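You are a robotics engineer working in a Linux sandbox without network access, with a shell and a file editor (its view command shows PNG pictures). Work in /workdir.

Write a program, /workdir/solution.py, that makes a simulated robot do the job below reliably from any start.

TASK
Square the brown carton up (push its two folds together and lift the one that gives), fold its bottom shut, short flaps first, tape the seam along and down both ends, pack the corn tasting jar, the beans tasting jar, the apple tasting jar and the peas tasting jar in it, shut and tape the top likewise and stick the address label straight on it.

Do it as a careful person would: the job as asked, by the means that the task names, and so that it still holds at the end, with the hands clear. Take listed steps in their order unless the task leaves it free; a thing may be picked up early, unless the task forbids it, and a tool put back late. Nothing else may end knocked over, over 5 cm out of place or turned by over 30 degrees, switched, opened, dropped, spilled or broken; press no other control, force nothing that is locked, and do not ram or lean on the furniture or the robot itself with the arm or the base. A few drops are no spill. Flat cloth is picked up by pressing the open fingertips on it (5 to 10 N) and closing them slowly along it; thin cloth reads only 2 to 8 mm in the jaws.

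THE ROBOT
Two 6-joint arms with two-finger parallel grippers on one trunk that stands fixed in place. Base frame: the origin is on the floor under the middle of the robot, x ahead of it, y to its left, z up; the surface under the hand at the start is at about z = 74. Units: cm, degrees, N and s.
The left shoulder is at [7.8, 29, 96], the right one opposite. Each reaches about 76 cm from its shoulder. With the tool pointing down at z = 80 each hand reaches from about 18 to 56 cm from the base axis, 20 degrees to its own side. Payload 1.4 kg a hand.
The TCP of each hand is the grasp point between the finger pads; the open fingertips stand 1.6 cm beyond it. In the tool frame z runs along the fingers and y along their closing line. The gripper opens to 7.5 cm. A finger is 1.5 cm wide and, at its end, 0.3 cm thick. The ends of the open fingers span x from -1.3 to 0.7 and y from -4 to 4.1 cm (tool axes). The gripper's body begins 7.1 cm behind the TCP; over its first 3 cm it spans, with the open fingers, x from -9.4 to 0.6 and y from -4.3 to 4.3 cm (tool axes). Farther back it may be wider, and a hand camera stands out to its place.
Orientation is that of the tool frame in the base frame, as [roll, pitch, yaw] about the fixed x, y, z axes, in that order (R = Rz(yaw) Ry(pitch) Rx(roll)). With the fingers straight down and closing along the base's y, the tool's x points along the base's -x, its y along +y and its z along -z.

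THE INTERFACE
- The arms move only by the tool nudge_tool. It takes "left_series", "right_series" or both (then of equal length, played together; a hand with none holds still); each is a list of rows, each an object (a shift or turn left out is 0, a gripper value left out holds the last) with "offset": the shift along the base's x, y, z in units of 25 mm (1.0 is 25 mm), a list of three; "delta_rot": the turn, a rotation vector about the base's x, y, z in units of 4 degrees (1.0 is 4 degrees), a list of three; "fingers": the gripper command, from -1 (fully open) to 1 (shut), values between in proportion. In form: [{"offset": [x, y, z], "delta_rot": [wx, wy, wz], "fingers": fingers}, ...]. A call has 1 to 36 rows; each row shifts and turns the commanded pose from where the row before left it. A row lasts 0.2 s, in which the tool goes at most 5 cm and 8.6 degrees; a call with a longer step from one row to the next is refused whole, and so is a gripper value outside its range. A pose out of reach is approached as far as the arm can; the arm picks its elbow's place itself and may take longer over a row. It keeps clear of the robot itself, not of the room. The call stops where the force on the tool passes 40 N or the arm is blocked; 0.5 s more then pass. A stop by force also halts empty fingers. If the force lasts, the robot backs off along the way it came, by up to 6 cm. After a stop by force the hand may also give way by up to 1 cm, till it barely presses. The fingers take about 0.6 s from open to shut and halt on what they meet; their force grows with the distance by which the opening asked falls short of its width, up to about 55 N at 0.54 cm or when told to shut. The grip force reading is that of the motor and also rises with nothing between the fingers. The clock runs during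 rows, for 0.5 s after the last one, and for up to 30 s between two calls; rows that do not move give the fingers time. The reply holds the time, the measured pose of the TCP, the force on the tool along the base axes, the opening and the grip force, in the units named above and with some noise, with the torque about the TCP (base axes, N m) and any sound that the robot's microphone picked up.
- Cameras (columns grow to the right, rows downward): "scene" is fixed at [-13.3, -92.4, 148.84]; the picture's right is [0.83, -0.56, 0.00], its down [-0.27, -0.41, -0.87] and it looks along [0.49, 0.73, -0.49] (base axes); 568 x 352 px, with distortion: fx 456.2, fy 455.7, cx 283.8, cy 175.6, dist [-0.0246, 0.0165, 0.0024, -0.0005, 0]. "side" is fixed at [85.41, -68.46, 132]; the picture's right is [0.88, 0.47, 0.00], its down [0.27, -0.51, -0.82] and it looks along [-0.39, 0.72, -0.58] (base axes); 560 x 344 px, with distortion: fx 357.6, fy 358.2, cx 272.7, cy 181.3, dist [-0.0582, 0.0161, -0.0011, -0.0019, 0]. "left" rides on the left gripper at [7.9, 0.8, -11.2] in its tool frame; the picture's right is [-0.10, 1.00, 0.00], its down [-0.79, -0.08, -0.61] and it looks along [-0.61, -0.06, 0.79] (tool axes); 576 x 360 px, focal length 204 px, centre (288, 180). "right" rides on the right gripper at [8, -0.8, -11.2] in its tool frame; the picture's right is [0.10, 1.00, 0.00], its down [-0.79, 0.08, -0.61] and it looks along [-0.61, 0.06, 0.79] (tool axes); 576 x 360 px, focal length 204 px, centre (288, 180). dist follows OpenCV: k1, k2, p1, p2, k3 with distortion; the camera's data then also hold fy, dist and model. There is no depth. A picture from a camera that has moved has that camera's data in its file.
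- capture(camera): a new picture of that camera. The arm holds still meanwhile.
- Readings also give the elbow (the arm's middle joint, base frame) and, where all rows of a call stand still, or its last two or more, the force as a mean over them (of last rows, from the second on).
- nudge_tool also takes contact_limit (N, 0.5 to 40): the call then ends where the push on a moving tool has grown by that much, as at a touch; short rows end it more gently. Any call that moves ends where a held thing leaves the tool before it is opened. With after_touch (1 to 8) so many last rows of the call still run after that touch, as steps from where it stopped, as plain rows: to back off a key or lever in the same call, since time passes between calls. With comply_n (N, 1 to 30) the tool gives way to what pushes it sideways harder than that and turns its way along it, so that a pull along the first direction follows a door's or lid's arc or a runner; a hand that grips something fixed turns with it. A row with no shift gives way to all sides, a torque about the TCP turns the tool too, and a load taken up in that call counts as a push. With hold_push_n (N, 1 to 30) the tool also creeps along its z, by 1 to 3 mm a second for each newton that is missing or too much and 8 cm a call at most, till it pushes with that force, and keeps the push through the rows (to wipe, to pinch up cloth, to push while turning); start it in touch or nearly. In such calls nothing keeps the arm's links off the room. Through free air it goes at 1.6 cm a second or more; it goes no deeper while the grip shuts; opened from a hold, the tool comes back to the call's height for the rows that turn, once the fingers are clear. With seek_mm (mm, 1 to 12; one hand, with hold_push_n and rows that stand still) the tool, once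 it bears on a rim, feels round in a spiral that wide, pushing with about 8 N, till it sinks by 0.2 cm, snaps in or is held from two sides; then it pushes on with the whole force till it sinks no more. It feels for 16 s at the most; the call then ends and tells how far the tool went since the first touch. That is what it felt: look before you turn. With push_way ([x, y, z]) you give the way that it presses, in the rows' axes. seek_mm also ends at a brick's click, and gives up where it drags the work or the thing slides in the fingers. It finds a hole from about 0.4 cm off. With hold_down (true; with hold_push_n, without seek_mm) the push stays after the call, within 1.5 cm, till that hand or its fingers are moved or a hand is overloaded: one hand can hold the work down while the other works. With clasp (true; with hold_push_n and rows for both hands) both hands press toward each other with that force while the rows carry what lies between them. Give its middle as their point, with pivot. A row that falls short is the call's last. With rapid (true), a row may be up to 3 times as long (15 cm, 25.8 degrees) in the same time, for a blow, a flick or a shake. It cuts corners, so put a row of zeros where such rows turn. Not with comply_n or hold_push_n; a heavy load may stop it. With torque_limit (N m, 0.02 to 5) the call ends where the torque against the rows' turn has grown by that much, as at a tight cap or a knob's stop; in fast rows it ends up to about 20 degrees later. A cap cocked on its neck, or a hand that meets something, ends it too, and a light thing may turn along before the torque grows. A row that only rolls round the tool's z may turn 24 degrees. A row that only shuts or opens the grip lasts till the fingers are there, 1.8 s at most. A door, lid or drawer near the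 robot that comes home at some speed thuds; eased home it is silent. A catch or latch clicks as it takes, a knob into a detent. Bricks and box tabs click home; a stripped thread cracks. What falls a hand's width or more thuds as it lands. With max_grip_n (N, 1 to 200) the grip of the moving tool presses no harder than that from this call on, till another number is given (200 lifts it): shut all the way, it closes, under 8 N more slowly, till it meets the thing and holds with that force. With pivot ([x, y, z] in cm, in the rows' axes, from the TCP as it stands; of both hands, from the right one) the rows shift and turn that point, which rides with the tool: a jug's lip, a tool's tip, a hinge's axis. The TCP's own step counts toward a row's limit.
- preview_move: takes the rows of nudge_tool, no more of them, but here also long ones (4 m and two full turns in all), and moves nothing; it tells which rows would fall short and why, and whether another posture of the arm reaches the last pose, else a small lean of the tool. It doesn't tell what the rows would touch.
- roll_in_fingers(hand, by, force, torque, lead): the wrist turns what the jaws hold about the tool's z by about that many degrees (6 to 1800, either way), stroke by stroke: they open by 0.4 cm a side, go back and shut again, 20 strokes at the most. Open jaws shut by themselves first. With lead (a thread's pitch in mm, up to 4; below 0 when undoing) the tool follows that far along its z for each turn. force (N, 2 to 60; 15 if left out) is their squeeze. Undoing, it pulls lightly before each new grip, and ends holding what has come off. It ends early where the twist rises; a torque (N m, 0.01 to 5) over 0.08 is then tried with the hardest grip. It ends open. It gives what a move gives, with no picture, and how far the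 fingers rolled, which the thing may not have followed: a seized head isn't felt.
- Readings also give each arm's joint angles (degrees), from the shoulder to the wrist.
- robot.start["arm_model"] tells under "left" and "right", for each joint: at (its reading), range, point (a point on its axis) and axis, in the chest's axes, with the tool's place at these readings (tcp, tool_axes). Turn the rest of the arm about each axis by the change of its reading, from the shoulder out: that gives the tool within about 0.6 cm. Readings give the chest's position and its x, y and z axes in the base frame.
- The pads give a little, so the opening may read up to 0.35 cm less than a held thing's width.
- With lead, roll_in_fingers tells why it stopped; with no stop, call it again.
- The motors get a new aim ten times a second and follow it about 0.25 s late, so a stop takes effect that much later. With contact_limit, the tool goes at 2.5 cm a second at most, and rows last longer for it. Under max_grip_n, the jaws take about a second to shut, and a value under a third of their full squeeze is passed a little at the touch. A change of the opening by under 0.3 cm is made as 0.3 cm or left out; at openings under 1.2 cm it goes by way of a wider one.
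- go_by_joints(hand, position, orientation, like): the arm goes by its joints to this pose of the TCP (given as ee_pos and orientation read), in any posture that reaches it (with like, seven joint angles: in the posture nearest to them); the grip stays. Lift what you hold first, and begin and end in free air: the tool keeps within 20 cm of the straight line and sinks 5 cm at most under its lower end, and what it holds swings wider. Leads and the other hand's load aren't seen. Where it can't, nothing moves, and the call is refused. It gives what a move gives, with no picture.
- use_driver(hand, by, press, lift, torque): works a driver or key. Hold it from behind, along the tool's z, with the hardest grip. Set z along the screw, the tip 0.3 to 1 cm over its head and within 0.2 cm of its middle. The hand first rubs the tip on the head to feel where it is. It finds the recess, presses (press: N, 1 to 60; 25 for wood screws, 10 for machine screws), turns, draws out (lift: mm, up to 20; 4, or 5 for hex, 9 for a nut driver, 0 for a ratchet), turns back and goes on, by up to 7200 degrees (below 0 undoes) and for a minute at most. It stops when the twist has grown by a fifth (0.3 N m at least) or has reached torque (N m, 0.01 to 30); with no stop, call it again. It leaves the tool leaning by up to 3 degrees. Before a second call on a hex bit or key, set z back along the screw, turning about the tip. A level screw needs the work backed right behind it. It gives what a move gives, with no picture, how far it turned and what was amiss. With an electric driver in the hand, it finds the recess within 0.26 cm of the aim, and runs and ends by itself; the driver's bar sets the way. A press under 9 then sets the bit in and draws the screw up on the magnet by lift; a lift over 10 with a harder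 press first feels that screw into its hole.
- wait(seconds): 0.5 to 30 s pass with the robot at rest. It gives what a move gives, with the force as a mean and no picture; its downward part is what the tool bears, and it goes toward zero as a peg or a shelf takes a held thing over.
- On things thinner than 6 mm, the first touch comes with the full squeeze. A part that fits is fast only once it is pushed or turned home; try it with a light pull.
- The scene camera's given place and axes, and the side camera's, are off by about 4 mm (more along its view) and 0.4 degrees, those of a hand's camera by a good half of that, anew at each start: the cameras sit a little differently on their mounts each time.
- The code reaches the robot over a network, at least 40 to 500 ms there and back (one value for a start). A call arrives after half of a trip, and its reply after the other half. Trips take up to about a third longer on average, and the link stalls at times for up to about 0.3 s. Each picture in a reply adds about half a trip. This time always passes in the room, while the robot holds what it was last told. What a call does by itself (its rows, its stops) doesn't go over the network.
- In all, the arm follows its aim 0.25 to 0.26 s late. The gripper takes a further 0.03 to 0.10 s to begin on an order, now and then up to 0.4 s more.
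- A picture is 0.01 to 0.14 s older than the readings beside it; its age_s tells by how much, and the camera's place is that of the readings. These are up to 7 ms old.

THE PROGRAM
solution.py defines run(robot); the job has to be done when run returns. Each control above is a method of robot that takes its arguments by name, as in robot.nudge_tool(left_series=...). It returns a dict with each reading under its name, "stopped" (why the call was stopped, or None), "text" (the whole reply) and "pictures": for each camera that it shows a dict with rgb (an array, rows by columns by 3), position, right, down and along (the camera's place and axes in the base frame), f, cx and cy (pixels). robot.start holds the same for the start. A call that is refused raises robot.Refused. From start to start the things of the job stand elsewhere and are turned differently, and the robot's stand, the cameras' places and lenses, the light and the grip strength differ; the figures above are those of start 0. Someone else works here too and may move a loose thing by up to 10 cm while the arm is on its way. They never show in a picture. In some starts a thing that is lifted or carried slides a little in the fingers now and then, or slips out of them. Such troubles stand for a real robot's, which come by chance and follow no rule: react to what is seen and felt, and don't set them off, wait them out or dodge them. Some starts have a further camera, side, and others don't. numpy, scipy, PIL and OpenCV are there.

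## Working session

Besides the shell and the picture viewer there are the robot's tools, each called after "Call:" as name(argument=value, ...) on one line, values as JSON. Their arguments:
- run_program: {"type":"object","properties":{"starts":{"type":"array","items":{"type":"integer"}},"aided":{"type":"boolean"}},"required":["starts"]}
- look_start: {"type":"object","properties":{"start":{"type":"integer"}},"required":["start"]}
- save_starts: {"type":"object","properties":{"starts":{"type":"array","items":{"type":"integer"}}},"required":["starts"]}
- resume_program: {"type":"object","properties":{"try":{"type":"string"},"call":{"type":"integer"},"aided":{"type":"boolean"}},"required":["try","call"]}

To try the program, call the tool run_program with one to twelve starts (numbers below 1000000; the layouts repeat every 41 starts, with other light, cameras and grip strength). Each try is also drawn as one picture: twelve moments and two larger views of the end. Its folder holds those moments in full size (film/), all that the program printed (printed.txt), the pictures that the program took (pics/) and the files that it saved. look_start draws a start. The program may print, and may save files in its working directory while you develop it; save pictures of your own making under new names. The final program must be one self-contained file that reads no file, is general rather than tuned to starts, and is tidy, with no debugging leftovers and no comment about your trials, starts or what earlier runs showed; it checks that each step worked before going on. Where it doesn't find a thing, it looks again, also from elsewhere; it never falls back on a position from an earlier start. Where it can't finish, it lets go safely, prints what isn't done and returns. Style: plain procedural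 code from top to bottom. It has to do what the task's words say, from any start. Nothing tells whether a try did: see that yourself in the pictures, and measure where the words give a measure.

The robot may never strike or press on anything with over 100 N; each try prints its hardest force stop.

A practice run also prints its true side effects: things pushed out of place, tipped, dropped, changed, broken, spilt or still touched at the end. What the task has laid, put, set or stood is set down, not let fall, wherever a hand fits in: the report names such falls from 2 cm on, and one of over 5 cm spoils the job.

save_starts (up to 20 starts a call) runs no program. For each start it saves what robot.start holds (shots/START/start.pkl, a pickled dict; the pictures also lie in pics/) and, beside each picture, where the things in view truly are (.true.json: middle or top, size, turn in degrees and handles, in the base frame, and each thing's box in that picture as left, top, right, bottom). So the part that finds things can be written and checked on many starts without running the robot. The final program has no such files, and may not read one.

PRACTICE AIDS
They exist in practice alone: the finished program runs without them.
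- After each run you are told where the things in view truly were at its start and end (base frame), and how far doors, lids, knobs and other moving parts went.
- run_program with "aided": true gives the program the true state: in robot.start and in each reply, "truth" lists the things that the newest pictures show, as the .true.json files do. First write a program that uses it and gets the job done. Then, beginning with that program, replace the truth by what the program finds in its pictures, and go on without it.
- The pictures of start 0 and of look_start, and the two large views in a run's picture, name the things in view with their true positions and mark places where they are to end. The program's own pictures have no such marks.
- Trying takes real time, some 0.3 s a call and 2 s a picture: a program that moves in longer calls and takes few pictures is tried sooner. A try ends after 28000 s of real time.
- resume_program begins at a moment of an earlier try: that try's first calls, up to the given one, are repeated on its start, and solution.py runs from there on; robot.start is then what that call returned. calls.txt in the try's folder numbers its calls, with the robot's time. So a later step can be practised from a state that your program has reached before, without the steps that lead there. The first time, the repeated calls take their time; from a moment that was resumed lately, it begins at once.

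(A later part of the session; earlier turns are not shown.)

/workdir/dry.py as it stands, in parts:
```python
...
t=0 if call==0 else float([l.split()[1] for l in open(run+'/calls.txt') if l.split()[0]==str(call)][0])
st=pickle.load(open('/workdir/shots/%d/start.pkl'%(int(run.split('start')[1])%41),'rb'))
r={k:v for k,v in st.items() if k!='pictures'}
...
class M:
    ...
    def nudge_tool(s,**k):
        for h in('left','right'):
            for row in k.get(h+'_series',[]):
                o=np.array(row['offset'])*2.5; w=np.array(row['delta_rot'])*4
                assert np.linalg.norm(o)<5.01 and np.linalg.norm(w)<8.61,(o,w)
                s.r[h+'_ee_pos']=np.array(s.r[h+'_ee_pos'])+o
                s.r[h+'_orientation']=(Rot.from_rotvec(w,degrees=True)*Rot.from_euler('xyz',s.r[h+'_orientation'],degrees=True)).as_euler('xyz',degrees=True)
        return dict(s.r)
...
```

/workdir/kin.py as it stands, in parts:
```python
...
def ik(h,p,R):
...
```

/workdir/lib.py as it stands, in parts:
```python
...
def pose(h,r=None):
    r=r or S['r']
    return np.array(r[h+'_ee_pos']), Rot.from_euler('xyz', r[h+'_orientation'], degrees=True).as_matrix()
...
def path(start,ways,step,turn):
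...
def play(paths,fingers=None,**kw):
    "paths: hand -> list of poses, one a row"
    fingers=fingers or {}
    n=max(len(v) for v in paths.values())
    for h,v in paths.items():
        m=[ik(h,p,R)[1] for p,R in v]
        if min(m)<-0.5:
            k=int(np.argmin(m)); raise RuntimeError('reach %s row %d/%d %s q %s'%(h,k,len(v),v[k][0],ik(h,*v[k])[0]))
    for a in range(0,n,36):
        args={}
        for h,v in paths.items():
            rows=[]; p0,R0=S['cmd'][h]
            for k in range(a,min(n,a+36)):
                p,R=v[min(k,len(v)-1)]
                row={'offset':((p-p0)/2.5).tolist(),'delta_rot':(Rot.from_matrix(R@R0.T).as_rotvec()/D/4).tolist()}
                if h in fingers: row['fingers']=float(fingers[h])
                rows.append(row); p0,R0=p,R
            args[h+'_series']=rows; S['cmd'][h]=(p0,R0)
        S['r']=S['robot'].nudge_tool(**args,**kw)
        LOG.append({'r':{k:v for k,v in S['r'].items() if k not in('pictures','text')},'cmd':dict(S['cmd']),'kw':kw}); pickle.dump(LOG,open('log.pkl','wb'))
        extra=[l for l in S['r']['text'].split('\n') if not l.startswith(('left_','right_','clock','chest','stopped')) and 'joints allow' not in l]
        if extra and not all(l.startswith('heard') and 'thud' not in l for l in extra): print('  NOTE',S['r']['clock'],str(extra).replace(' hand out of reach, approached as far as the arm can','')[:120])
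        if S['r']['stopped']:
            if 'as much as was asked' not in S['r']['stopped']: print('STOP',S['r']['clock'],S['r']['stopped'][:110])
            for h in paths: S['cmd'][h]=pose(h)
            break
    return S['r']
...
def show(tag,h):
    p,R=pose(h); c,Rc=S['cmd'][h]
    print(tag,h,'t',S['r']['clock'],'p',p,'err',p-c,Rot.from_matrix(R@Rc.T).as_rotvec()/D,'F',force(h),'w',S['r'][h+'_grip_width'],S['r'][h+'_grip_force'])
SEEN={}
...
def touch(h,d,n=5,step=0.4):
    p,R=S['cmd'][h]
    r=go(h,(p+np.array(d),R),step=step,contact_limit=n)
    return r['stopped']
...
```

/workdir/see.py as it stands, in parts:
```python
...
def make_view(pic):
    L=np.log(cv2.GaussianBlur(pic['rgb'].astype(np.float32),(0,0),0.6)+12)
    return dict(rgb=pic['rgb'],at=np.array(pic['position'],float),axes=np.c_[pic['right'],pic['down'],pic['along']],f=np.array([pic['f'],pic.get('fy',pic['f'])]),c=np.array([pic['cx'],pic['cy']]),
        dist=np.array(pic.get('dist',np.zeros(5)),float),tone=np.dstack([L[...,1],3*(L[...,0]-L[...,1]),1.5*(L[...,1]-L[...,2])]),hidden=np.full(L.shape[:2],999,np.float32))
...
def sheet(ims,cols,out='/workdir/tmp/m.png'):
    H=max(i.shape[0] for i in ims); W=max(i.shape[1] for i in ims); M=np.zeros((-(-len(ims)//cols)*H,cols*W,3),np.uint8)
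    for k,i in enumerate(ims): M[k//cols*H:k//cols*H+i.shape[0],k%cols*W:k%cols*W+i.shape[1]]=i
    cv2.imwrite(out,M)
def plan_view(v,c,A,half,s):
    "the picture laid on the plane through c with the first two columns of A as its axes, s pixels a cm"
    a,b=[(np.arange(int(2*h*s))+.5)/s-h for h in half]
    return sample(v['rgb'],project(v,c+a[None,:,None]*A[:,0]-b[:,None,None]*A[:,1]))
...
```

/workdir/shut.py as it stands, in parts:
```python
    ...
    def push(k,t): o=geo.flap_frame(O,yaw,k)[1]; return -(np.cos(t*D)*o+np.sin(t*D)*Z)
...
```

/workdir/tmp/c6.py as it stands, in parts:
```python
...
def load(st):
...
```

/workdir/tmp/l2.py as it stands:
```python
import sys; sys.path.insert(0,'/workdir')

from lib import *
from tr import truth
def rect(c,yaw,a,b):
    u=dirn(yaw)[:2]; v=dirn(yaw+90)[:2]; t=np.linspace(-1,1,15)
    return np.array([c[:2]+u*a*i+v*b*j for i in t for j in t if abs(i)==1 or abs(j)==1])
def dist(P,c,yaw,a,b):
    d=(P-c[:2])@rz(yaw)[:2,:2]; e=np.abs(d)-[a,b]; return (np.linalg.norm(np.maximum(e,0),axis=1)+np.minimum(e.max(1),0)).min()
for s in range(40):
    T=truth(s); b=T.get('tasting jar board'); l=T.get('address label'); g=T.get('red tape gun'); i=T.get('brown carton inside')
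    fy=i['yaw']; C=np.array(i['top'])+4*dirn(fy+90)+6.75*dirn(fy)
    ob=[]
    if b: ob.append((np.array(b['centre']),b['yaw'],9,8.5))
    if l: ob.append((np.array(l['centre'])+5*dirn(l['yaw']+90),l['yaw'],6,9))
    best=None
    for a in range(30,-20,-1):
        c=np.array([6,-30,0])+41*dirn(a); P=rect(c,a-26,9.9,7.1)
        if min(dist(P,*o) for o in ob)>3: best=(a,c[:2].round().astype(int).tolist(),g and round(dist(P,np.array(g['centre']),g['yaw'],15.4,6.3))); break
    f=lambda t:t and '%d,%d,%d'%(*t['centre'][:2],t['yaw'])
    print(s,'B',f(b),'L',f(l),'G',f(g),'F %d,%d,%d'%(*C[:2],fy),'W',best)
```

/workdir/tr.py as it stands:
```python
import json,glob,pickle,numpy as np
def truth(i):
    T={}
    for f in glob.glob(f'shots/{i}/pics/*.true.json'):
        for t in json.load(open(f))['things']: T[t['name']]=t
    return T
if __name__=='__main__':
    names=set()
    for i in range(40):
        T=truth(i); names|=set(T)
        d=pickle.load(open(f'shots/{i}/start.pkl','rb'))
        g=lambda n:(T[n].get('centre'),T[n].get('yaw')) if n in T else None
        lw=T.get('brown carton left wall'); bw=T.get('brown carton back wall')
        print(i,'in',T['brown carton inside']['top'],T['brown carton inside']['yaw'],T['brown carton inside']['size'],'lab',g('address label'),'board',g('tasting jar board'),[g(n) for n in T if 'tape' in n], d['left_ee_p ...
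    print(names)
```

```bash
cd /workdir; cat > tmp/l3.py <<'EOF'
import sys; sys.path.insert(0,'/workdir')
from lib import *; from see import *
ims=[]
A=np.array([[0,1,0],[-1,0,0],[0,0,1.]])
for s in (0,4,5,6,16,19,21,28,34,35,36,37):
    d=pickle.load(open('shots/%d/start.pkl'%s,'rb')); v=make_view(d['pictures']['scene']); k=3
    im=plan_view(v,np.array([50,-10,74.5]),A,(65,42),k)[:,:,::-1].copy(); px=lambda p:(int((65-(p[1]+10))*k),int((42-(p[0]-50))*k))
    for x in range(10,91,10):
        for y in range(-70,51,10): cv2.circle(im,px((x,y)),2 if y==0 or x==40 else 1,(255,255,0),-1)
    cv2.circle(im,px((6,-30)),41*k,(0,255,0),1); cv2.circle(im,px((6,30)),62*k,(255,0,255),1); cv2.putText(im,str(s),(3,15),0,.6,(0,255,0),2); ims.append(im)
sheet(ims,4)
EOF
python tmp/l3.py; python tmp/l2.py | sed 's/, /,/g' | paste - - | cut -c1-200
```

```text
0 B 44,13,75 L 60,15,-85 G None F 54,-19,-87 W (30,[42,-10],None)	1 B 36,15,-171 L 52,4,-99 G None F 39,-33,-58 W (26,[43,-12],None)
2 B 42,23,-170 L 57,15,-86 G None F 45,-11,-93 W (30,[42,-10],None)	3 B 33,10,91 L 49,12,-108 G None F 37,-22,-67 W (30,[42,-10],None)
4 B 39,31,13 L 55,15,-82 G 44,-42,17 F 49,-15,-89 W (30,[42,-10],17)	5 B 47,10,-102 L 63,8,-93 G None F 52,-23,-101 W (28,[42,-11],None)
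6 B 31,19,11 L 46,16,-91 G None F 31,-8,-128 W (30,[42,-10],None)	7 B 39,17,-91 L 56,12,-79 G None F 42,-14,-77 W (30,[42,-10],None)
8 B 36,23,125 L 53,15,-88 G None F 50,-17,-66 W (30,[42,-10],None)	9 B 36,25,-100 L 51,14,-93 G None F 36,-15,-117 W (30,[42,-10],None)
10 B 42,20,179 L 56,12,-97 G None F 44,-17,-142 W (30,[42,-10],None)	11 B 32,20,-95 L 51,8,-113 G None F 38,-18,-53 W (30,[42,-10],None)
12 B 35,18,90 L 49,17,-91 G None F 46,-20,-100 W (30,[42,-10],None)	13 B 26,31,-96 L 45,21,-101 G None F 32,-5,-92 W (30,[42,-10],None)
14 B 33,20,-88 L 48,13,-113 G None F 42,-22,-87 W (30,[42,-10],None)	15 B 31,19,82 L 47,18,-91 G None F 43,-19,-58 W (30,[42,-10],None)
16 B 37,19,63 L 55,8,-78 G 38,-44,-15 F 35,-16,-132 W (30,[42,-10],18)	17 B 33,17,86 L 51,8,-75 G None F 41,-29,-74 W (30,[42,-10],None)
18 B 37,12,-180 L 53,8,-100 G None F 36,-24,-101 W (30,[42,-10],None)	19 B 31,12,7 L 47,0,-83 G None F 37,-31,-99 W (17,[45,-18],None)
20 B 49,8,-99 L 64,4,-81 G None F 51,-25,-60 W (26,[43,-12],None)	21 B 39,0,-99 L 54,2,-86 G None F 44,-30,-123 W (14,[46,-20],None)
22 B 33,14,-94 L 47,14,-87 G None F 46,-14,-80 W (30,[42,-10],None)	23 B 39,17,-83 L 55,11,-114 G None F 47,-23,-77 W (30,[42,-10],None)
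24 B 40,12,-175 L 57,14,-74 G None F 49,-17,-49 W (30,[42,-10],None)	25 B 39,15,-169 L 57,15,-68 G None F 51,-17,-67 W (30,[42,-10],None)
26 B 40,24,-171 L 56,23,-101 G None F 45,-13,-117 W (30,[42,-10],None)	27 B 35,20,-180 L 52,11,-105 G None F 42,-19,-109 W (30,[42,-10],None)
28 B 37,18,168 L 53,6,-121 G None F 40,-21,-103 W (27,[43,-11],None)	29 B 36,15,106 L 51,10,-97 G None F 36,-16,-95 W (30,[42,-10],None)
30 B 27,18,-82 L 43,17,-99 G None F 39,-15,-40 W (30,[42,-10],None)	31 B 44,20,25 L 60,13,-90 G None F 48,-12,-115 W (30,[42,-10],None)
32 B 41,17,-1 L 58,13,-95 G None F 39,-14,-97 W (30,[42,-10],None)	33 B 36,22,-76 L 53,23,-69 G None F 44,-5,-119 W (30,[42,-10],None)
34 B 42,3,-101 L 58,5,-110 G None F 49,-29,-17 W (19,[45,-17],None)	35 B 42,21,84 L 57,9,-97 G None F 52,-21,-70 W (30,[42,-10],None)
36 B 41,29,8 L 58,23,-69 G None F 52,-7,15 W (30,[42,-10],None)	37 B 46,3,85 L 62,5,-99 G None F 48,-26,-106 W (19,[45,-17],None)
38 B 36,8,108 L 54,13,-83 G None F 46,-19,-81 W (25,[43,-13],None)	39 B 26,26,16 L 47,18,-60 G None F 42,-12,-41 W (30,[42,-10],None)
```

View /workdir/tmp/m.png

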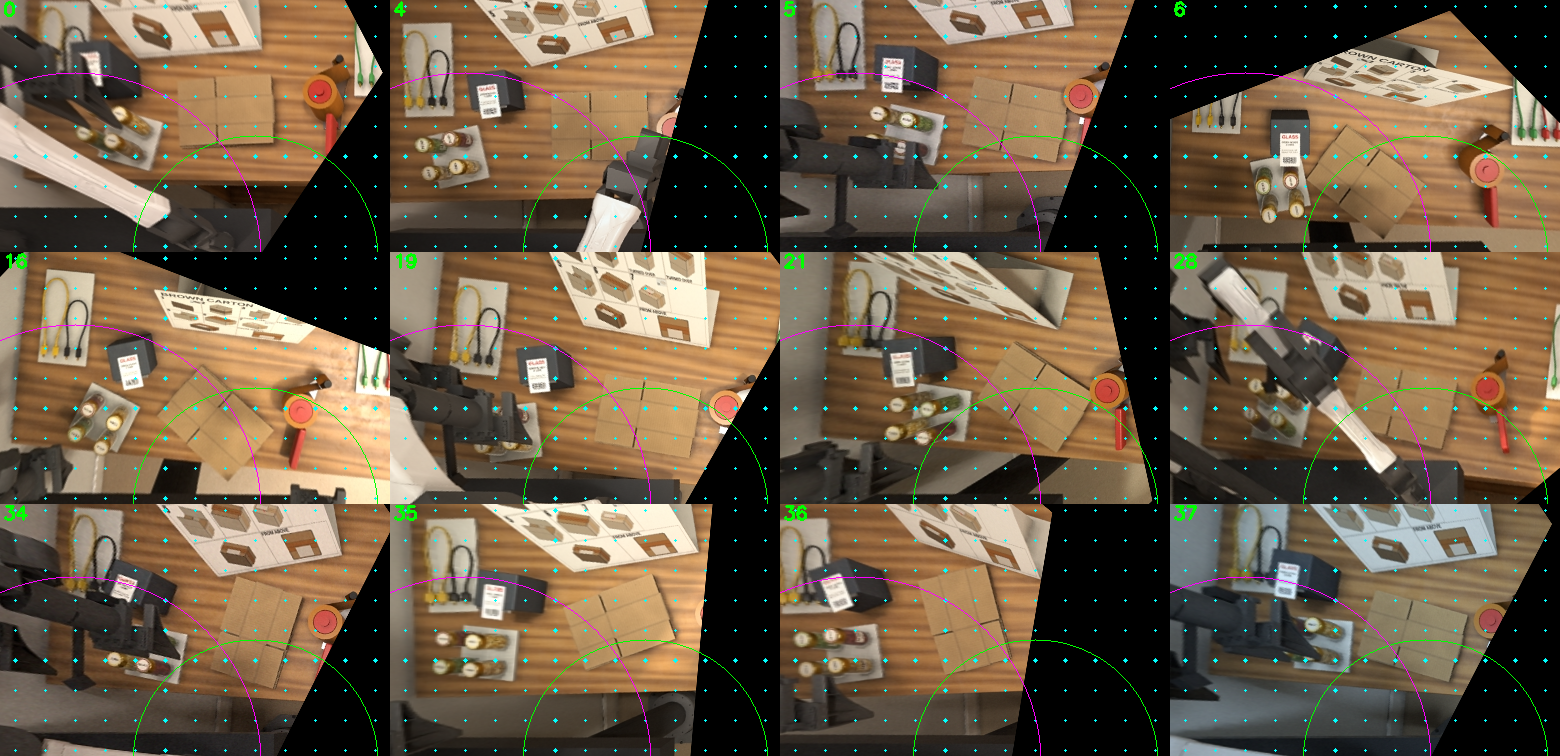

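```bash
cd /workdir; python - <<'EOF'
from lib import *
for st in (3,9,13):
    out,T,am=pickle.load(open('runs/066_start%d/cal.pkl'%st,'rb'))
    for h in('left','right'):
        d=np.array([np.r_[pose(h,e[2])[0]-e[3][0],ik(h,*pose(h,e[2]))[0]-ik(h,*e[3])[0]] for e in out if e[0]==h]); print(st,h[0],d.mean(0),d.std(0))
P=np.array([[pickle.load(open('shots/%d/start.pkl'%s,'rb'))[k] for k in('left_ee_pos','right_ee_pos','left_orientation','chest position')] for s in range(40)]); print(P.min(0),P.max(0))
EOF
cat runs/053_start13/solution.py | tail -14; cut -c1-60 runs/053_start13/printed.txt | paste - - - | head -14
```

```text
3 l [ 0.    0.02  0.01 -0.01 -0.05  0.1  -0.04  0.01 -0.05] [0.06 0.08 0.08 0.12 0.34 0.59 0.52 0.26 0.25]
3 r [-0.02  0.03 -0.01  0.03 -0.04  0.06 -0.07 -0.01  0.11] [0.08 0.1  0.07 0.15 0.26 0.3  0.26 0.19 0.21]
9 l [ 0.02  0.04  0.03 -0.02 -0.   -0.12  0.13  0.05 -0.  ] [0.07 0.06 0.11 0.09 0.3  0.62 0.42 0.21 0.18]
9 r [-0.06  0.01  0.03  0.07 -0.12  0.04  0.06 -0.04  0.12] [0.07 0.06 0.07 0.16 0.13 0.23 0.24 0.2  0.28]
13 l [-0.01  0.04 -0.04  0.01 -0.01  0.08 -0.01  0.03  0.01] [0.09 0.08 0.07 0.14 0.23 0.3  0.26 0.24 0.25]
13 r [ 0.05 -0.03 -0.01 -0.09  0.09 -0.1   0.05 -0.04 -0.1 ] [0.07 0.09 0.09 0.14 0.25 0.46 0.32 0.2  0.28]
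[[  25.45    6.16   95.89]
 [  24.94  -42.48   95.74]
 [-180.     -0.5  -180.  ]
 [  -0.01   -0.02   95.98]] [[ 36.81  36.96 102.02]
 [ 35.78   1.17 102.02]
 [180.     0.5  180.  ]
 [  0.03   0.03  96.01]]
    init(robot)
    O=np.array([47.5,-11.5,85.4]); top=90.1
    R=tool(-42,52); p=np.array([O[0]-4,O[1],top+0.4])-1.45*R[:,2]
    def press(p,R,F): go('left',pressing('left',p,R,-F*Z),step=0.4,turn=1.5)
    q,Rq=pose('left'); S['cmd']['left']=pressing('left',q,Rq,-8*Z)
    go('left',pressing('left',p,R,-5*Z),step=0.5,turn=2); print(brief('left')); grip('left',-1,4); press(p,R,27); print(brief('left')); O=carton('held')[0]
    def leave():
        go('left',(p,R),step=0.6,turn=2); go('left',(p+Z*2,R),([40,8,96],tool(-55,50)),step=2)
    def hold():
        O2=carton('mid')[0]; R2=tool(-65,55); p2=np.array([O2[0]+3,O2[1]+3,top+0.4])-1.45*R2[:,2]; S['hold']=(p2,R2)
        go('left',(p2+Z*3,R2),step=2); go('left',(p2,R2),step=0.6); press(p2,R2,27); print(brief('left'))
    tape(O,0,top,leave,hold,dy=1.0)
    p2,R2=S['hold']; go('left',(p2,R2),step=0.6,turn=2); go('left',(p2+Z*3,R2),([40,10,99],tool(-45,45)),step=2)
    carton('end')
l p[ 42.8 -11.1  92.1] F[0. 0. 6.]	l p[ 42.4 -11.2  90.6] F[-0.  0. 21.]	held O [ 47.5 -11.4  85.4] a [-1.   -0.01 -0.  ] c [ 0.  0. 
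off [-0.86 -0.69 -1.06]	free [13.   0.1 -3.7] tq 0.19 Fz -2 L 20  	at [12.1  0.  -3.2] tq -0.03 Fz -3 L 20  
H-2.5 [11.9  0.1 -3.2] tq -0.41 Fz -5 L 20  	H-4.8 [11.5  0.2 -3.2] tq -0.62 Fz -4 L 20  	H-6.0 [11.4  0.2 -3.3] tq -0.76 Fz 0 L 21  
up [11.1  0.1 -0.8] tq -0.65 Fz -4 L 20 rip 	z0.2 [10.7  0.5  0.8] tq -0.58 Fz -4 L 19 rip 	level -0.14809286974248137 wall 11.099809975808498
over [7.1 0.4 1.5] tq -0.22 Fz 4 L 20 rip 	top [-4.9  0.4  1.6] tq -0.63 Fz 3 L 0 ripriprip 	mid O [ 47.4 -11.1  85.4] a [-1.   -0.03 -0.  ] c [ 0. -0. -
l p[49.  -7.3 90.3] F[ 0.  5. 23.]	top [-6.2 -0.2  1.4] tq -0.51 Fz 2 L 22 rip 	s-9.4 [-13.   -0.4  -1.8] tq 0.23 Fz -4 L 22  
low [-12.3   0.   -1.8] tq 0.35 Fz -3 L 21  	low [-12.2   0.   -2.2] tq 0.38 Fz -3 L 22  	at [-11.3   0.   -2.4] tq 0.30 Fz -5 L 22  
H2.5 [-10.7  -0.3  -2.1] tq 0.42 Fz -3 L 21  	H5.0 [-10.5  -0.4  -1.9] tq 0.76 Fz -4 L 22  	H7.5 [-10.4  -0.3  -1.8] tq 0.94 Fz -4 L 22 rip 
H9.2 [-10.2  -0.5  -1.6] tq 1.07 Fz -5 L 22  	down [-10.2  -0.5  -2.6] tq 1.15 Fz -3 L 21  	down [-10.2  -0.4  -4. ] tq 1.01 Fz -3 L 21 rip 
lam45 [-10.2  -0.3  -4.2] tq 0.95 Fz -5 L 21  	lam42 [-10.2  -0.3  -4.3] tq 0.97 Fz -5 L 21  	lam39 [-10.2  -0.2  -4.4] tq 0.95 Fz -6 L 21  snap
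off [-13.5   0.1   4.2] tq 0.29 Fz -5 L 21  	end O [ 47.4 -11.1  85.4] a [-1.   -0.02  0.  ] c [-0. -0. -	
```

```bash
mkdir -p /workdir/src; cd /workdir; cat > src/p1_arm.py <<'EOF'
"""Makes up the carton, packs the four jars in it, tapes it shut and labels it.

Lengths are in cm, angles in degrees, forces in N and torques in N m.
"""
from collections import namedtuple
from itertools import combinations, product

import cv2
import numpy as np
from scipy.ndimage import gaussian_filter1d, maximum_filter1d
from scipy.sparse.csgraph import dijkstra
from scipy.spatial.transform import Rotation

DEG = np.pi / 180
X, Y, Z = np.eye(3)
TABLE = 74.0
WIDE = 7.5
HANDS = ('left', 'right')
SIDE = {'left': -1, 'right': 1}
OTHER = {'left': 'right', 'right': 'left'}
SHOULDER = {'left': np.array([6, 30, 96.0]), 'right': np.array([6, -30, 96.0])}
UPPER_ARM, FOREARM, WRIST, HAND, HAND_OFFSET = 26.405, 25.22, 7.40, 16.63, 4.41
LOW = np.array([-148, -88, 2, -88, 2, -118.0])
HIGH = np.array([173, 118, 175, 88, 178, 118.0])
SERVO_GIVE = 1 / np.array([5, 5, 5, 0.33, 0.35, 0.21])      # degrees per N m that the readings show
LINK_GIVE = np.array([0.04, 0.04, 0.04, 0.45, 0.5, 0.5])    # degrees per N m that they do not show
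PARK = np.array([-5, 5, 105, 55, 90, 0.0])

# A waypoint: the true pose of the TCP, the force and torque that it exerts, and the jaws' opening.
Way = namedtuple('Way', 'p R push gap')

RNG = np.random.default_rng(0)
LINK = {}       # the robot and its newest readings
SENT = {}       # per hand, the pose that the robot was last told
AIM = {}        # per hand, the waypoint that this stands for
HELD = {}       # per hand, the weight and the shape of what it carries
FAULT = {'left': np.zeros(17), 'right': np.zeros(17), 'scene': np.zeros(6), 'side': np.zeros(6)}
PLACE = {}      # where the things are
SOLID = {}      # the boxes that they fill


# ---------------------------------------------------------------- geometry

def dot(a, b):
    return (a * b).sum(-1)


def norm(a):
    return np.sqrt(dot(a, a))


def unit(a):
    return a / (norm(a)[..., None] + 1e-9)


def spin(axis, angle):
    a = np.asarray(angle)[..., None, None] * DEG
    K = np.array([[0, -axis[2], axis[1]], [axis[2], 0, -axis[0]], [-axis[1], axis[0], 0]])
    return np.eye(3) + np.sin(a) * K + (1 - np.cos(a)) * (K @ K)


def heading(yaw):
    return np.array([np.cos(yaw * DEG), np.sin(yaw * DEG), 0])


def bearing(v):
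    return np.arctan2(v[1], v[0]) / DEG


def wrap(angle, period=360):
    return (angle + period / 2) % period - period / 2


def level(p, z):
    return np.array([p[0], p[1], z])


def tool(yaw=0, lean=0, roll=0):
    """Fingers down, rolled about the vertical, leaned to point ahead, and headed by yaw."""
    return spin(Z, yaw) @ spin(Y, -lean) @ spin(Z, roll) * [-1, 1, -1]


def way(p, R, gap, force=(0, 0, 0), at=None):
    p = np.asarray(p, float)
    torque = np.zeros(3) if at is None else np.cross(at - p, force) / 100
    return Way(p, R, np.concatenate([force, torque]), gap)


def shifted(w, by=0, gap=None):
    """The waypoint moved, and no longer pushing."""
    return way(w.p + by, w.R, w.gap if gap is None else gap)


def stack(ways):
    return Way(*[np.array(field, float) for field in zip(*ways)])


# ---------------------------------------------------------------- kinematics

def joints_for(hand, p, R):
    """The joint angles for a pose, and by how many degrees the elbow is short of its full stretch."""
    s, x, z = SIDE[hand], R[..., 0], R[..., 2]
    d = p - HAND * z - HAND_OFFSET * x - SHOULDER[hand]
    out = unit(d * [1, 1, 0])
    across = np.cross(Z, out)
    sideways = dot(z, across)
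    flat = unit(z - across * sideways[..., None])
    d = d - WRIST * flat
    r, up = dot(d, out) - 2, d[..., 2]
    span = np.hypot(r, up)
    bend = np.arccos(np.clip((span ** 2 - UPPER_ARM ** 2 - FOREARM ** 2) / (2 * UPPER_ARM * FOREARM), -1, 1))
    lift = np.arctan2(r, up) - np.arctan2(FOREARM * np.sin(bend), UPPER_ARM + FOREARM * np.cos(bend))
    bend = bend + 13.75 * DEG
    pitch = np.arctan2(dot(flat, out), flat[..., 2]) % (2 * np.pi)
    x0 = np.cross(across, flat)
    q = [s * np.arctan2(out[..., 1], out[..., 0]), lift, bend, pitch - lift - bend,
         np.pi / 2 - s * np.arcsin(np.clip(sideways, -1, 1)), s * np.arctan2(dot(x, np.cross(z, x0)), dot(x, x0))]
    return np.stack(q, -1) / DEG, (UPPER_ARM + FOREARM - 0.25 - span) * 8


def frames(hand, q):
    """The TCP, the tool's axes, and each joint's axis and a point on it."""
    s = SIDE[hand]
    A = spin(Z, s * q[..., 0])
    across = A[..., 1]
    shoulder = SHOULDER[hand] + 2 * A[..., 0]
    elbow = shoulder + UPPER_ARM * (A @ spin(Y, q[..., 1]))[..., 2]
    cuff = elbow + FOREARM * (A @ spin(Y, q[..., 1] + q[..., 2] - 13.75))[..., 2]
    B = A @ spin(Y, q[..., 1] + q[..., 2] + q[..., 3])
    wrist = cuff + WRIST * B[..., 2]
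    R = B @ spin(X, s * (q[..., 4] - 90)) @ spin(Z, s * q[..., 5])
    axes = np.stack([s * A[..., 2], across, across, across, s * B[..., 0], s * R[..., 2]], -2)
    points = np.stack([shoulder - 2 * A[..., 0], shoulder, elbow, cuff, wrist, wrist], -2)
    return wrist + HAND * R[..., 2] + HAND_OFFSET * R[..., 0], R, axes, points


def joint_torques(hand, q, push):
    """The joint torques that go into the push and into carrying what the hand holds."""
    p, R, axes, points = frames(hand, q)
    force, torque = push[..., :3], push[..., 3:]
    if hand in HELD:
        weight = HELD[hand]['weight'] * Z
        force, torque = force + weight, torque + np.cross(R @ HELD[hand]['middle'], weight) / 100
    return dot(axes, np.cross(p[..., None, :] - points, force[..., None, :]) / 100 + torque[..., None, :])


def misreading(hand, q, fault):
    """True minus read joint angles: the encoders' offsets and the sag under the arm's own weight."""
    _, R, axes, points = frames(hand, q)
    middles = (points[..., 1:5, :] + points[..., 2:6, :]) / 2
    middles = np.concatenate([middles, (points[..., 5, :] + 7 * R[..., 2])[..., None, :]], -2)
    borne = np.triu(np.ones((6, 6)))[:, 1:] * [11.8, 9.8, 4.4, 3.4, 5.9]
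    torque = dot(axes, np.cross(borne @ middles - borne.sum(1)[:, None] * points, -Z)) / 100
    give = np.array([0, 0.04, 0.02, 0.5, 1.3, 0]) + fault[..., 15:17] @ np.eye(6)[3:5]
    return fault[..., :6] + give * torque


def commanded(hand, w):
    """For waypoints: the joint angles to ask for, the true ones, and the degrees left to the arm's limits."""
    q, stretch = joints_for(hand, w.p - FAULT[hand][12:15], w.R)
    asked = q - misreading(hand, q, FAULT[hand]) + (SERVO_GIVE + LINK_GIVE) * joint_torques(hand, q, w.push)
    spare = np.minimum(np.minimum(asked, q) - LOW, HIGH - np.maximum(asked, q)).min(-1)
    return asked, q, np.minimum(spare, stretch)


def reading(hand, name):
    return np.array(LINK['now'][hand + '_' + name], float)


def read_pose(hand):
    return reading(hand, 'ee_pos'), Rotation.from_euler('xyz', reading(hand, 'orientation'), degrees=True).as_matrix()


def true_joints(hand):
    q = joints_for(hand, *read_pose(hand))[0]
    strain = (joints_for(hand, *SENT[hand])[0] - q) / SERVO_GIVE
    return q + misreading(hand, q, FAULT[hand]) - LINK_GIVE * strain


def way_at(hand, q, gap):
    p, R = frames(hand, q)[:2]
    return way(p + FAULT[hand][12:15], R, gap)


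def here(hand):
    """Where the hand truly is."""
    return way_at(hand, true_joints(hand), AIM[hand].gap if hand in AIM else WIDE)


def take_as_aim(hand):
    SENT[hand] = read_pose(hand)
    AIM[hand] = here(hand)


# ---------------------------------------------------------------- clearance

FINGER_BALLS = [(-0.3, 0.2, 0.9, 0.7), (-0.6, 0.3, -0.5, 1.0), (-0.2, 0.6, -2.2, 0.8), (-3.4, 0.6, -2.2, 1.1),
                (-0.3, 1.0, -4.2, 1.1), (-2.8, 1.0, -4.2, 1.2), (-5.4, 1.0, -4.2, 1.2), (-0.6, 1.3, -6.2, 1.3),
                (-4.4, 1.3, -6.2, 1.3), (-7.6, 1.3, -6.2, 1.3)]
# Balls that fill the hand, fingertips first: centre in the tool's axes, radius, and the finger they ride on.
HAND_BALLS = np.array([(x, s * y, z, r, s) for x, y, z, r in FINGER_BALLS for s in (1, -1)]
                      + [(x, y, -8.6, 1.6, 0) for x in (-0.9, -4.4, -7.9) for y in (-3, 0, 3)]
                      + [(-4.4, 0, -12.5, 3.3, 0), (-4.4, 0, -16.6, 3.8, 0), (2, 0, -11.2, 0.9, 0),
                         (5, 0, -11.2, 1.1, 0), (7.9, 0, -11.2, 2.0, 0)])


def box(middle, half, axes=np.eye(3)):
    return np.asarray(middle, float), np.asarray(half, float), axes


BODY = [box([4, 0, 82], [11, 43, 5]), box([-4, 0, 115], [3.5, 3.5, 30])]


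def solids(*without):
    return [b for name, boxes in SOLID.items() if name not in without for b in boxes]


def distance(points, boxes):
    least = np.full(points.shape[:-1], 99.0)
    for middle, half, axes in boxes:
        e = np.abs((points - middle) @ axes) - half
        least = np.minimum(least, norm(np.maximum(e, 0)) + np.minimum(e.max(-1), 0))
    return least


def arm_balls(hand, q, gap):
    """Centres and radii of balls that fill the hand, its load and the forearm, and their room to the robot."""
    p, R, axes, points = frames(hand, q)
    balls = np.concatenate([HAND_BALLS, HELD[hand]['balls']]) if hand in HELD else HAND_BALLS
    local = balls[:, :3] + np.asarray(gap)[..., None, None] / 2 * balls[:, 4:] * Y
    tip = p[..., None, :] + local @ np.swapaxes(R, -1, -2)
    shoulder, elbow, cuff, wrist = (points[..., k:k + 1, :] for k in (1, 2, 3, 4))
    upper = shoulder + (elbow - shoulder) * np.linspace(-0.2, 0.6, 5)[:, None]
    own = (norm(tip[..., None, :] - upper[..., None, :, :]).min(-1) - balls[:, 3] - 4).min(-1)
    forearm = cuff + (elbow - cuff) * np.linspace(0, 1, 5)[:, None]
    centres = np.concatenate([tip, wrist - 6 * SIDE[hand] * axes[..., 4:5, :], forearm], -2)
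    radii = np.r_[balls[:, 3], [3.8] * 6]
    own = np.minimum(own, (distance(centres, BODY) - radii).min(-1))
    return centres + FAULT[hand][12:15], radii, own


def between(a, b):
    """The room between two sets of balls."""
    (ca, ra), (cb, rb) = a[:2], b[:2]
    square = dot(ca, ca)[..., :, None] + dot(cb, cb)[..., None, :] - 2 * ca @ np.swapaxes(cb, -1, -2)
    return (np.sqrt(np.maximum(square, 0)) - ra[:, None] - rb).min((-1, -2))


def room(hand, plans, boxes, near=(), other=None, tips=4):
    """For each plan (a list of waypoints), the least room that it leaves; five degrees of joint range count as 1.

    The fingertips may touch the boxes in near, which holds a list of them for each waypoint or one for all;
    other holds the other hand's waypoints.
    """
    w = stack([stack(plan) for plan in plans])
    _, q, spare = commanded(hand, w)
    centres, radii, own = arm_balls(hand, q, w.gap)
    least = np.minimum(np.minimum(spare / 5, own), (distance(centres, boxes) - radii).min(-1))
    for k, touched in enumerate(near):
        part = slice(None) if len(near) == 1 else k
        gaps = distance(centres[:, part, tips:], touched) - radii[tips:]
        least[:, part] = np.minimum(least[:, part], gaps.min(-1) + 0.8)
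    if other is not None:
        o = stack(other)
        theirs = arm_balls(OTHER[hand], commanded(OTHER[hand], o)[1], o.gap)
        least = np.minimum(least, between((centres, radii), theirs) - 0.8)
    return least.min(1)


def choose(hand, plan, options, boxes, cost=None, enough=1.5, **around):
    """The option whose plan leaves enough room at the least cost, and the room that it leaves."""
    options = list(options)
    rooms = np.concatenate([room(hand, [plan(*o) for o in options[k:k + 200]], boxes, **around)
                            for k in range(0, len(options), 200)])
    costs = np.array([cost(*o) for o in options]) if cost else 0
    best = np.argmax(np.minimum(rooms, enough) + 0.05 * rooms - costs)
    return options[best], rooms[best]


# ---------------------------------------------------------------- motion

def need(condition, trouble):
    if not condition:
        raise RuntimeError(trouble)


def blend(a, b, count):
    turn = Rotation.from_matrix(b.R @ a.R.T).as_rotvec()
    return [Way(a.p + t * (b.p - a.p), Rotation.from_rotvec(t * turn).as_matrix() @ a.R,
                a.push + t * (b.push - a.push), b.gap) for t in np.arange(1, count + 1) / count]


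def strides(p, R):
    turns = Rotation.from_matrix(R[1:] @ np.swapaxes(R[:-1], 1, 2)).as_rotvec(degrees=True)
    return np.diff(p, axis=0), turns


def send(tracks, **limits):
    """Plays one waypoint a row for each hand; True if the robot stopped before the end."""
    poses, finer = {}, 1
    for hand, track in tracks.items():
        asked, _, spare = commanded(hand, stack(track))
        need(spare.min() > -1.5, 'a place is out of the %s hand\'s reach' % hand)
        p, R = frames(hand, asked)[:2]
        poses[hand] = np.concatenate([[SENT[hand][0]], p]), np.concatenate([[SENT[hand][1]], R])
        shifts, turns = strides(*poses[hand])
        finer = max(finer, int(max(norm(shifts).max() / 4.9, norm(turns).max() / 8.5)) + 1)
    count = max(1, 36 // finer)
    for first in range(0, len(track), count):
        series = {}
        for hand, (p, R) in poses.items():
            p, R, part = p[first:first + count + 1], R[first:first + count + 1], tracks[hand][first:first + count]
            series[hand + '_series'] = [
                {'offset': (shift / 2.5 / finer).tolist(), 'delta_rot': (turn / 4 / finer).tolist(),
                 'fingers': float(1 - 2 * w.gap / WIDE)}
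                for shift, turn, w in zip(*strides(p, R), part) for _ in range(finer)]
            SENT[hand], AIM[hand] = (p[-1], R[-1]), part[-1]
        reply = LINK['now'] = LINK['robot'].nudge_tool(**series, **limits)
        for hand in tracks:
            notes = [line for line in reply['text'].split('\n') if line.startswith(hand + ':') or hand + ' hand' in line]
            if reply['stopped'] or any('short by' in line or 'out of reach' in line for line in notes):
                take_as_aim(hand)
        if reply['stopped']:
            return True
    return False


def move(ways, step=3.0, turn=7.5, **limits):
    """Moves the hands straight through their waypoints, which they reach at the same moments."""
    tracks = {hand: [AIM[hand]] for hand in ways}
    for targets in zip(*ways.values()):
        count = 1
        for hand, target in zip(ways, targets):
            shift, angle = strides(*frames(hand, commanded(hand, stack([tracks[hand][-1], target]))[0])[:2])
            count = max(count, int(np.ceil(max(norm(shift[0]) / step, norm(angle[0]) / turn))))
        for hand, target in zip(ways, targets):
            tracks[hand] += blend(tracks[hand][-1], target, count)
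    stopped = send({hand: track[1:] for hand, track in tracks.items()}, **limits)
    need(not stopped or 'contact_limit' in limits, 'a move was cut short: %s' % LINK['now']['stopped'])
    return stopped


def go(hand, *ways, **pace):
    return move({hand: ways}, **pace)


def set_jaws(hand, gap, rows=3, **limits):
    """Opens or shuts the jaws and returns their opening."""
    send({hand: [AIM[hand]._replace(gap=gap)] * rows}, **limits)
    return float(reading(hand, 'grip_width'))


def route(hand, goal, boxes):
    """Joint angles to pass on a free way to the goal, found on a random roadmap; None if there is none."""
    ends = commanded(hand, stack([AIM[hand], goal]))[1]
    theirs = arm_balls(OTHER[hand], true_joints(OTHER[hand]), AIM[OTHER[hand]].gap)
    end_points = frames(hand, ends)[0]
    lever = np.array([0.7, 0.7, 0.6, 0.4, 0.35, 0.25])

    def free(q):
        centres, radii, own = arm_balls(hand, q, goal.gap)
        around = np.minimum((distance(centres, boxes) - radii).min(-1), between((centres, radii), theirs) - 1)
        return np.minimum(around, own)

    def spare(q):
        wanted = (end_room + 0.15 * norm(frames(hand, q)[0][:, None] - end_points)).min(1)
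        return free(q) - np.minimum(wanted, 2) + 0.3

    end_room = free(ends)
    for count, spread in ((0, 0), (80, 12), (160, 22), (240, 35)):
        t = np.clip(RNG.uniform(-0.4, 1.4, (count, 1)), 0, 1)
        scatter = RNG.normal(0, spread, (count, 6)) * RNG.uniform(0.2, 1.2, (count, 1))
        extra = np.clip(ends[0] + t * (ends[1] - ends[0]) + scatter, LOW + [6, 6, 28, 6, 6, 6], HIGH - 6)
        nodes = np.concatenate([ends, extra[spare(extra) > 0][:70]]) if count else ends
        length = norm((nodes[:, None] - nodes) * lever) + 3
        checked = np.zeros(length.shape, bool)
        for _ in range(250):
            total, before = dijkstra(length, indices=1, return_predecessors=True)
            if not np.isfinite(total[0]):
                break
            path = [0]
            while path[-1] != 1:
                path.append(before[path[-1]])
            for a, b in zip(path, path[1:]):
                if not checked[a, b] and spare(np.linspace(nodes[a], nodes[b], int(length[a, b] / 1.5))).min() < 0:
                    length[a, b] = length[b, a] = 0
                    break
                checked[a, b] = checked[b, a] = True
            else:
                return nodes[path]
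    return None


def travel(hand, goal, without=(), step=4.2, turn=7.5):
    """Takes the hand through free air to the goal, round everything that is known."""
    need(commanded(hand, goal)[2] > -1, 'a place is out of the %s hand\'s reach' % hand)
    path = route(hand, goal, solids(*without))
    need(path is not None, 'the %s hand finds no free way' % hand)
    track = []
    for a, b in zip(path, path[1:]):
        shifts, turns = strides(*frames(hand, np.linspace(a, b, 21))[:2])
        rows = np.r_[0, np.cumsum(np.maximum(norm(shifts) / step, norm(turns) / turn) + 1e-6)]
        times = np.interp(np.linspace(0, rows[-1], int(rows[-1]) + 2)[1:], rows, np.linspace(0, 1, 21))
        track += [way_at(hand, a + t * (b - a), goal.gap) for t in times]
    stopped = send({hand: track})
    need(not stopped, 'a move was cut short: %s' % LINK['now']['stopped'])
    if hand not in HELD and norm(read_pose(hand)[0] - SENT[hand][0]) > 0.7:
        take_as_aim(hand)
    if norm(AIM[hand].p - goal.p) > 0.3:
        go(hand, goal)


def park(hand):
    travel(hand, way_at(hand, PARK, AIM[hand].gap if hand in HELD else WIDE))


def hold(hand, weight, middle, centres, radius):
    """Notes what the hand has taken: its weight and balls that fill it, given where they are now."""
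    w = AIM[hand]
    local = (np.asarray(centres) - w.p) @ w.R
    HELD[hand] = {'weight': weight, 'middle': (middle - w.p) @ w.R,
                  'balls': np.c_[local, np.broadcast_to(radius, len(local)), np.zeros(len(local))]}


def heard(sound):
    return any(sound in line for line in LINK['now']['text'].split('\n') if line.startswith('heard'))

EOF
grep -h NOTE runs/*/printed.txt | sed -E 's/[0-9.]+/N/g' | sort | uniq -c | sort -rn | head -12 | cut -c1-190; grep -rh "joints allow" runs/*/printed.txt runs/*/calls.txt | head -2 | cut -c1-300
```

```text
      8   NOTE N ['stops so far: N, the hardest at N N']
      8   NOTE N ['left hand out of reach, approached as far as the arm can: row N (row N: the arm would meet the other arm; short by N cm and N degrees)']
      7   NOTE N ['right hand out of reach, approached as far as the arm can: row N (row N: the arm would meet the other arm; short by N cm and N degrees)']
      7   NOTE N ['heard: rip']
      5   NOTE N ['right hand out of reach, approached as far as the arm can: row N (row N: joint N at its end (N is at the shoulder); short by N cm and N degrees)']
      5   NOTE N ["right hand out of reach, approached as far as the arm can: row N (row N: the arm would meet the robot's body; short by N cm and N degrees)"]
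      4   NOTE N ['left hand out of reach, approached as far as the arm can: row N (row N: joint N at its end (N is at the shoulder); short by N cm and N degrees)']
      3 R grip N (array([N, N, N]), N)   NOTE N ['right hand out of reach, approached as far as the arm can: row N (row N: joint N at its end (N is at the shoulder); short by N cm and N degr
      3   NOTE N ['heard: rip, rip, rip']
      2   NOTE N ['right hand out of reach, approached as far as the arm can: row N (row N: the arm would meet the other arm; short by N cm and N degrees)', 'the left forearm leant on someth
      2   NOTE N ['heard: snap']
      2   NOTE N ["left hand out of reach, approached as far as the arm can: row N (row N: the arm would meet the robot's body; short by N cm and N degrees)"]
right joints allow a turn about the tool's z of: [150.0, -100.0]
chest axes: [[1.0, 0.0, 0.0], [0.0, 1.0, 0.0], [0.0, 0.0, 1.0]] ['stopped', 'text', 'clock', 'left_ee_pos', 'left_orientation', 'left_force', 'left_wrist_torque', 'left_grip_width', 'left_grip_force', 'left_joint angles', 'left_elbow', 'right_ee_pos', 'right_orientation', 'right_force', 'right_wrist
```

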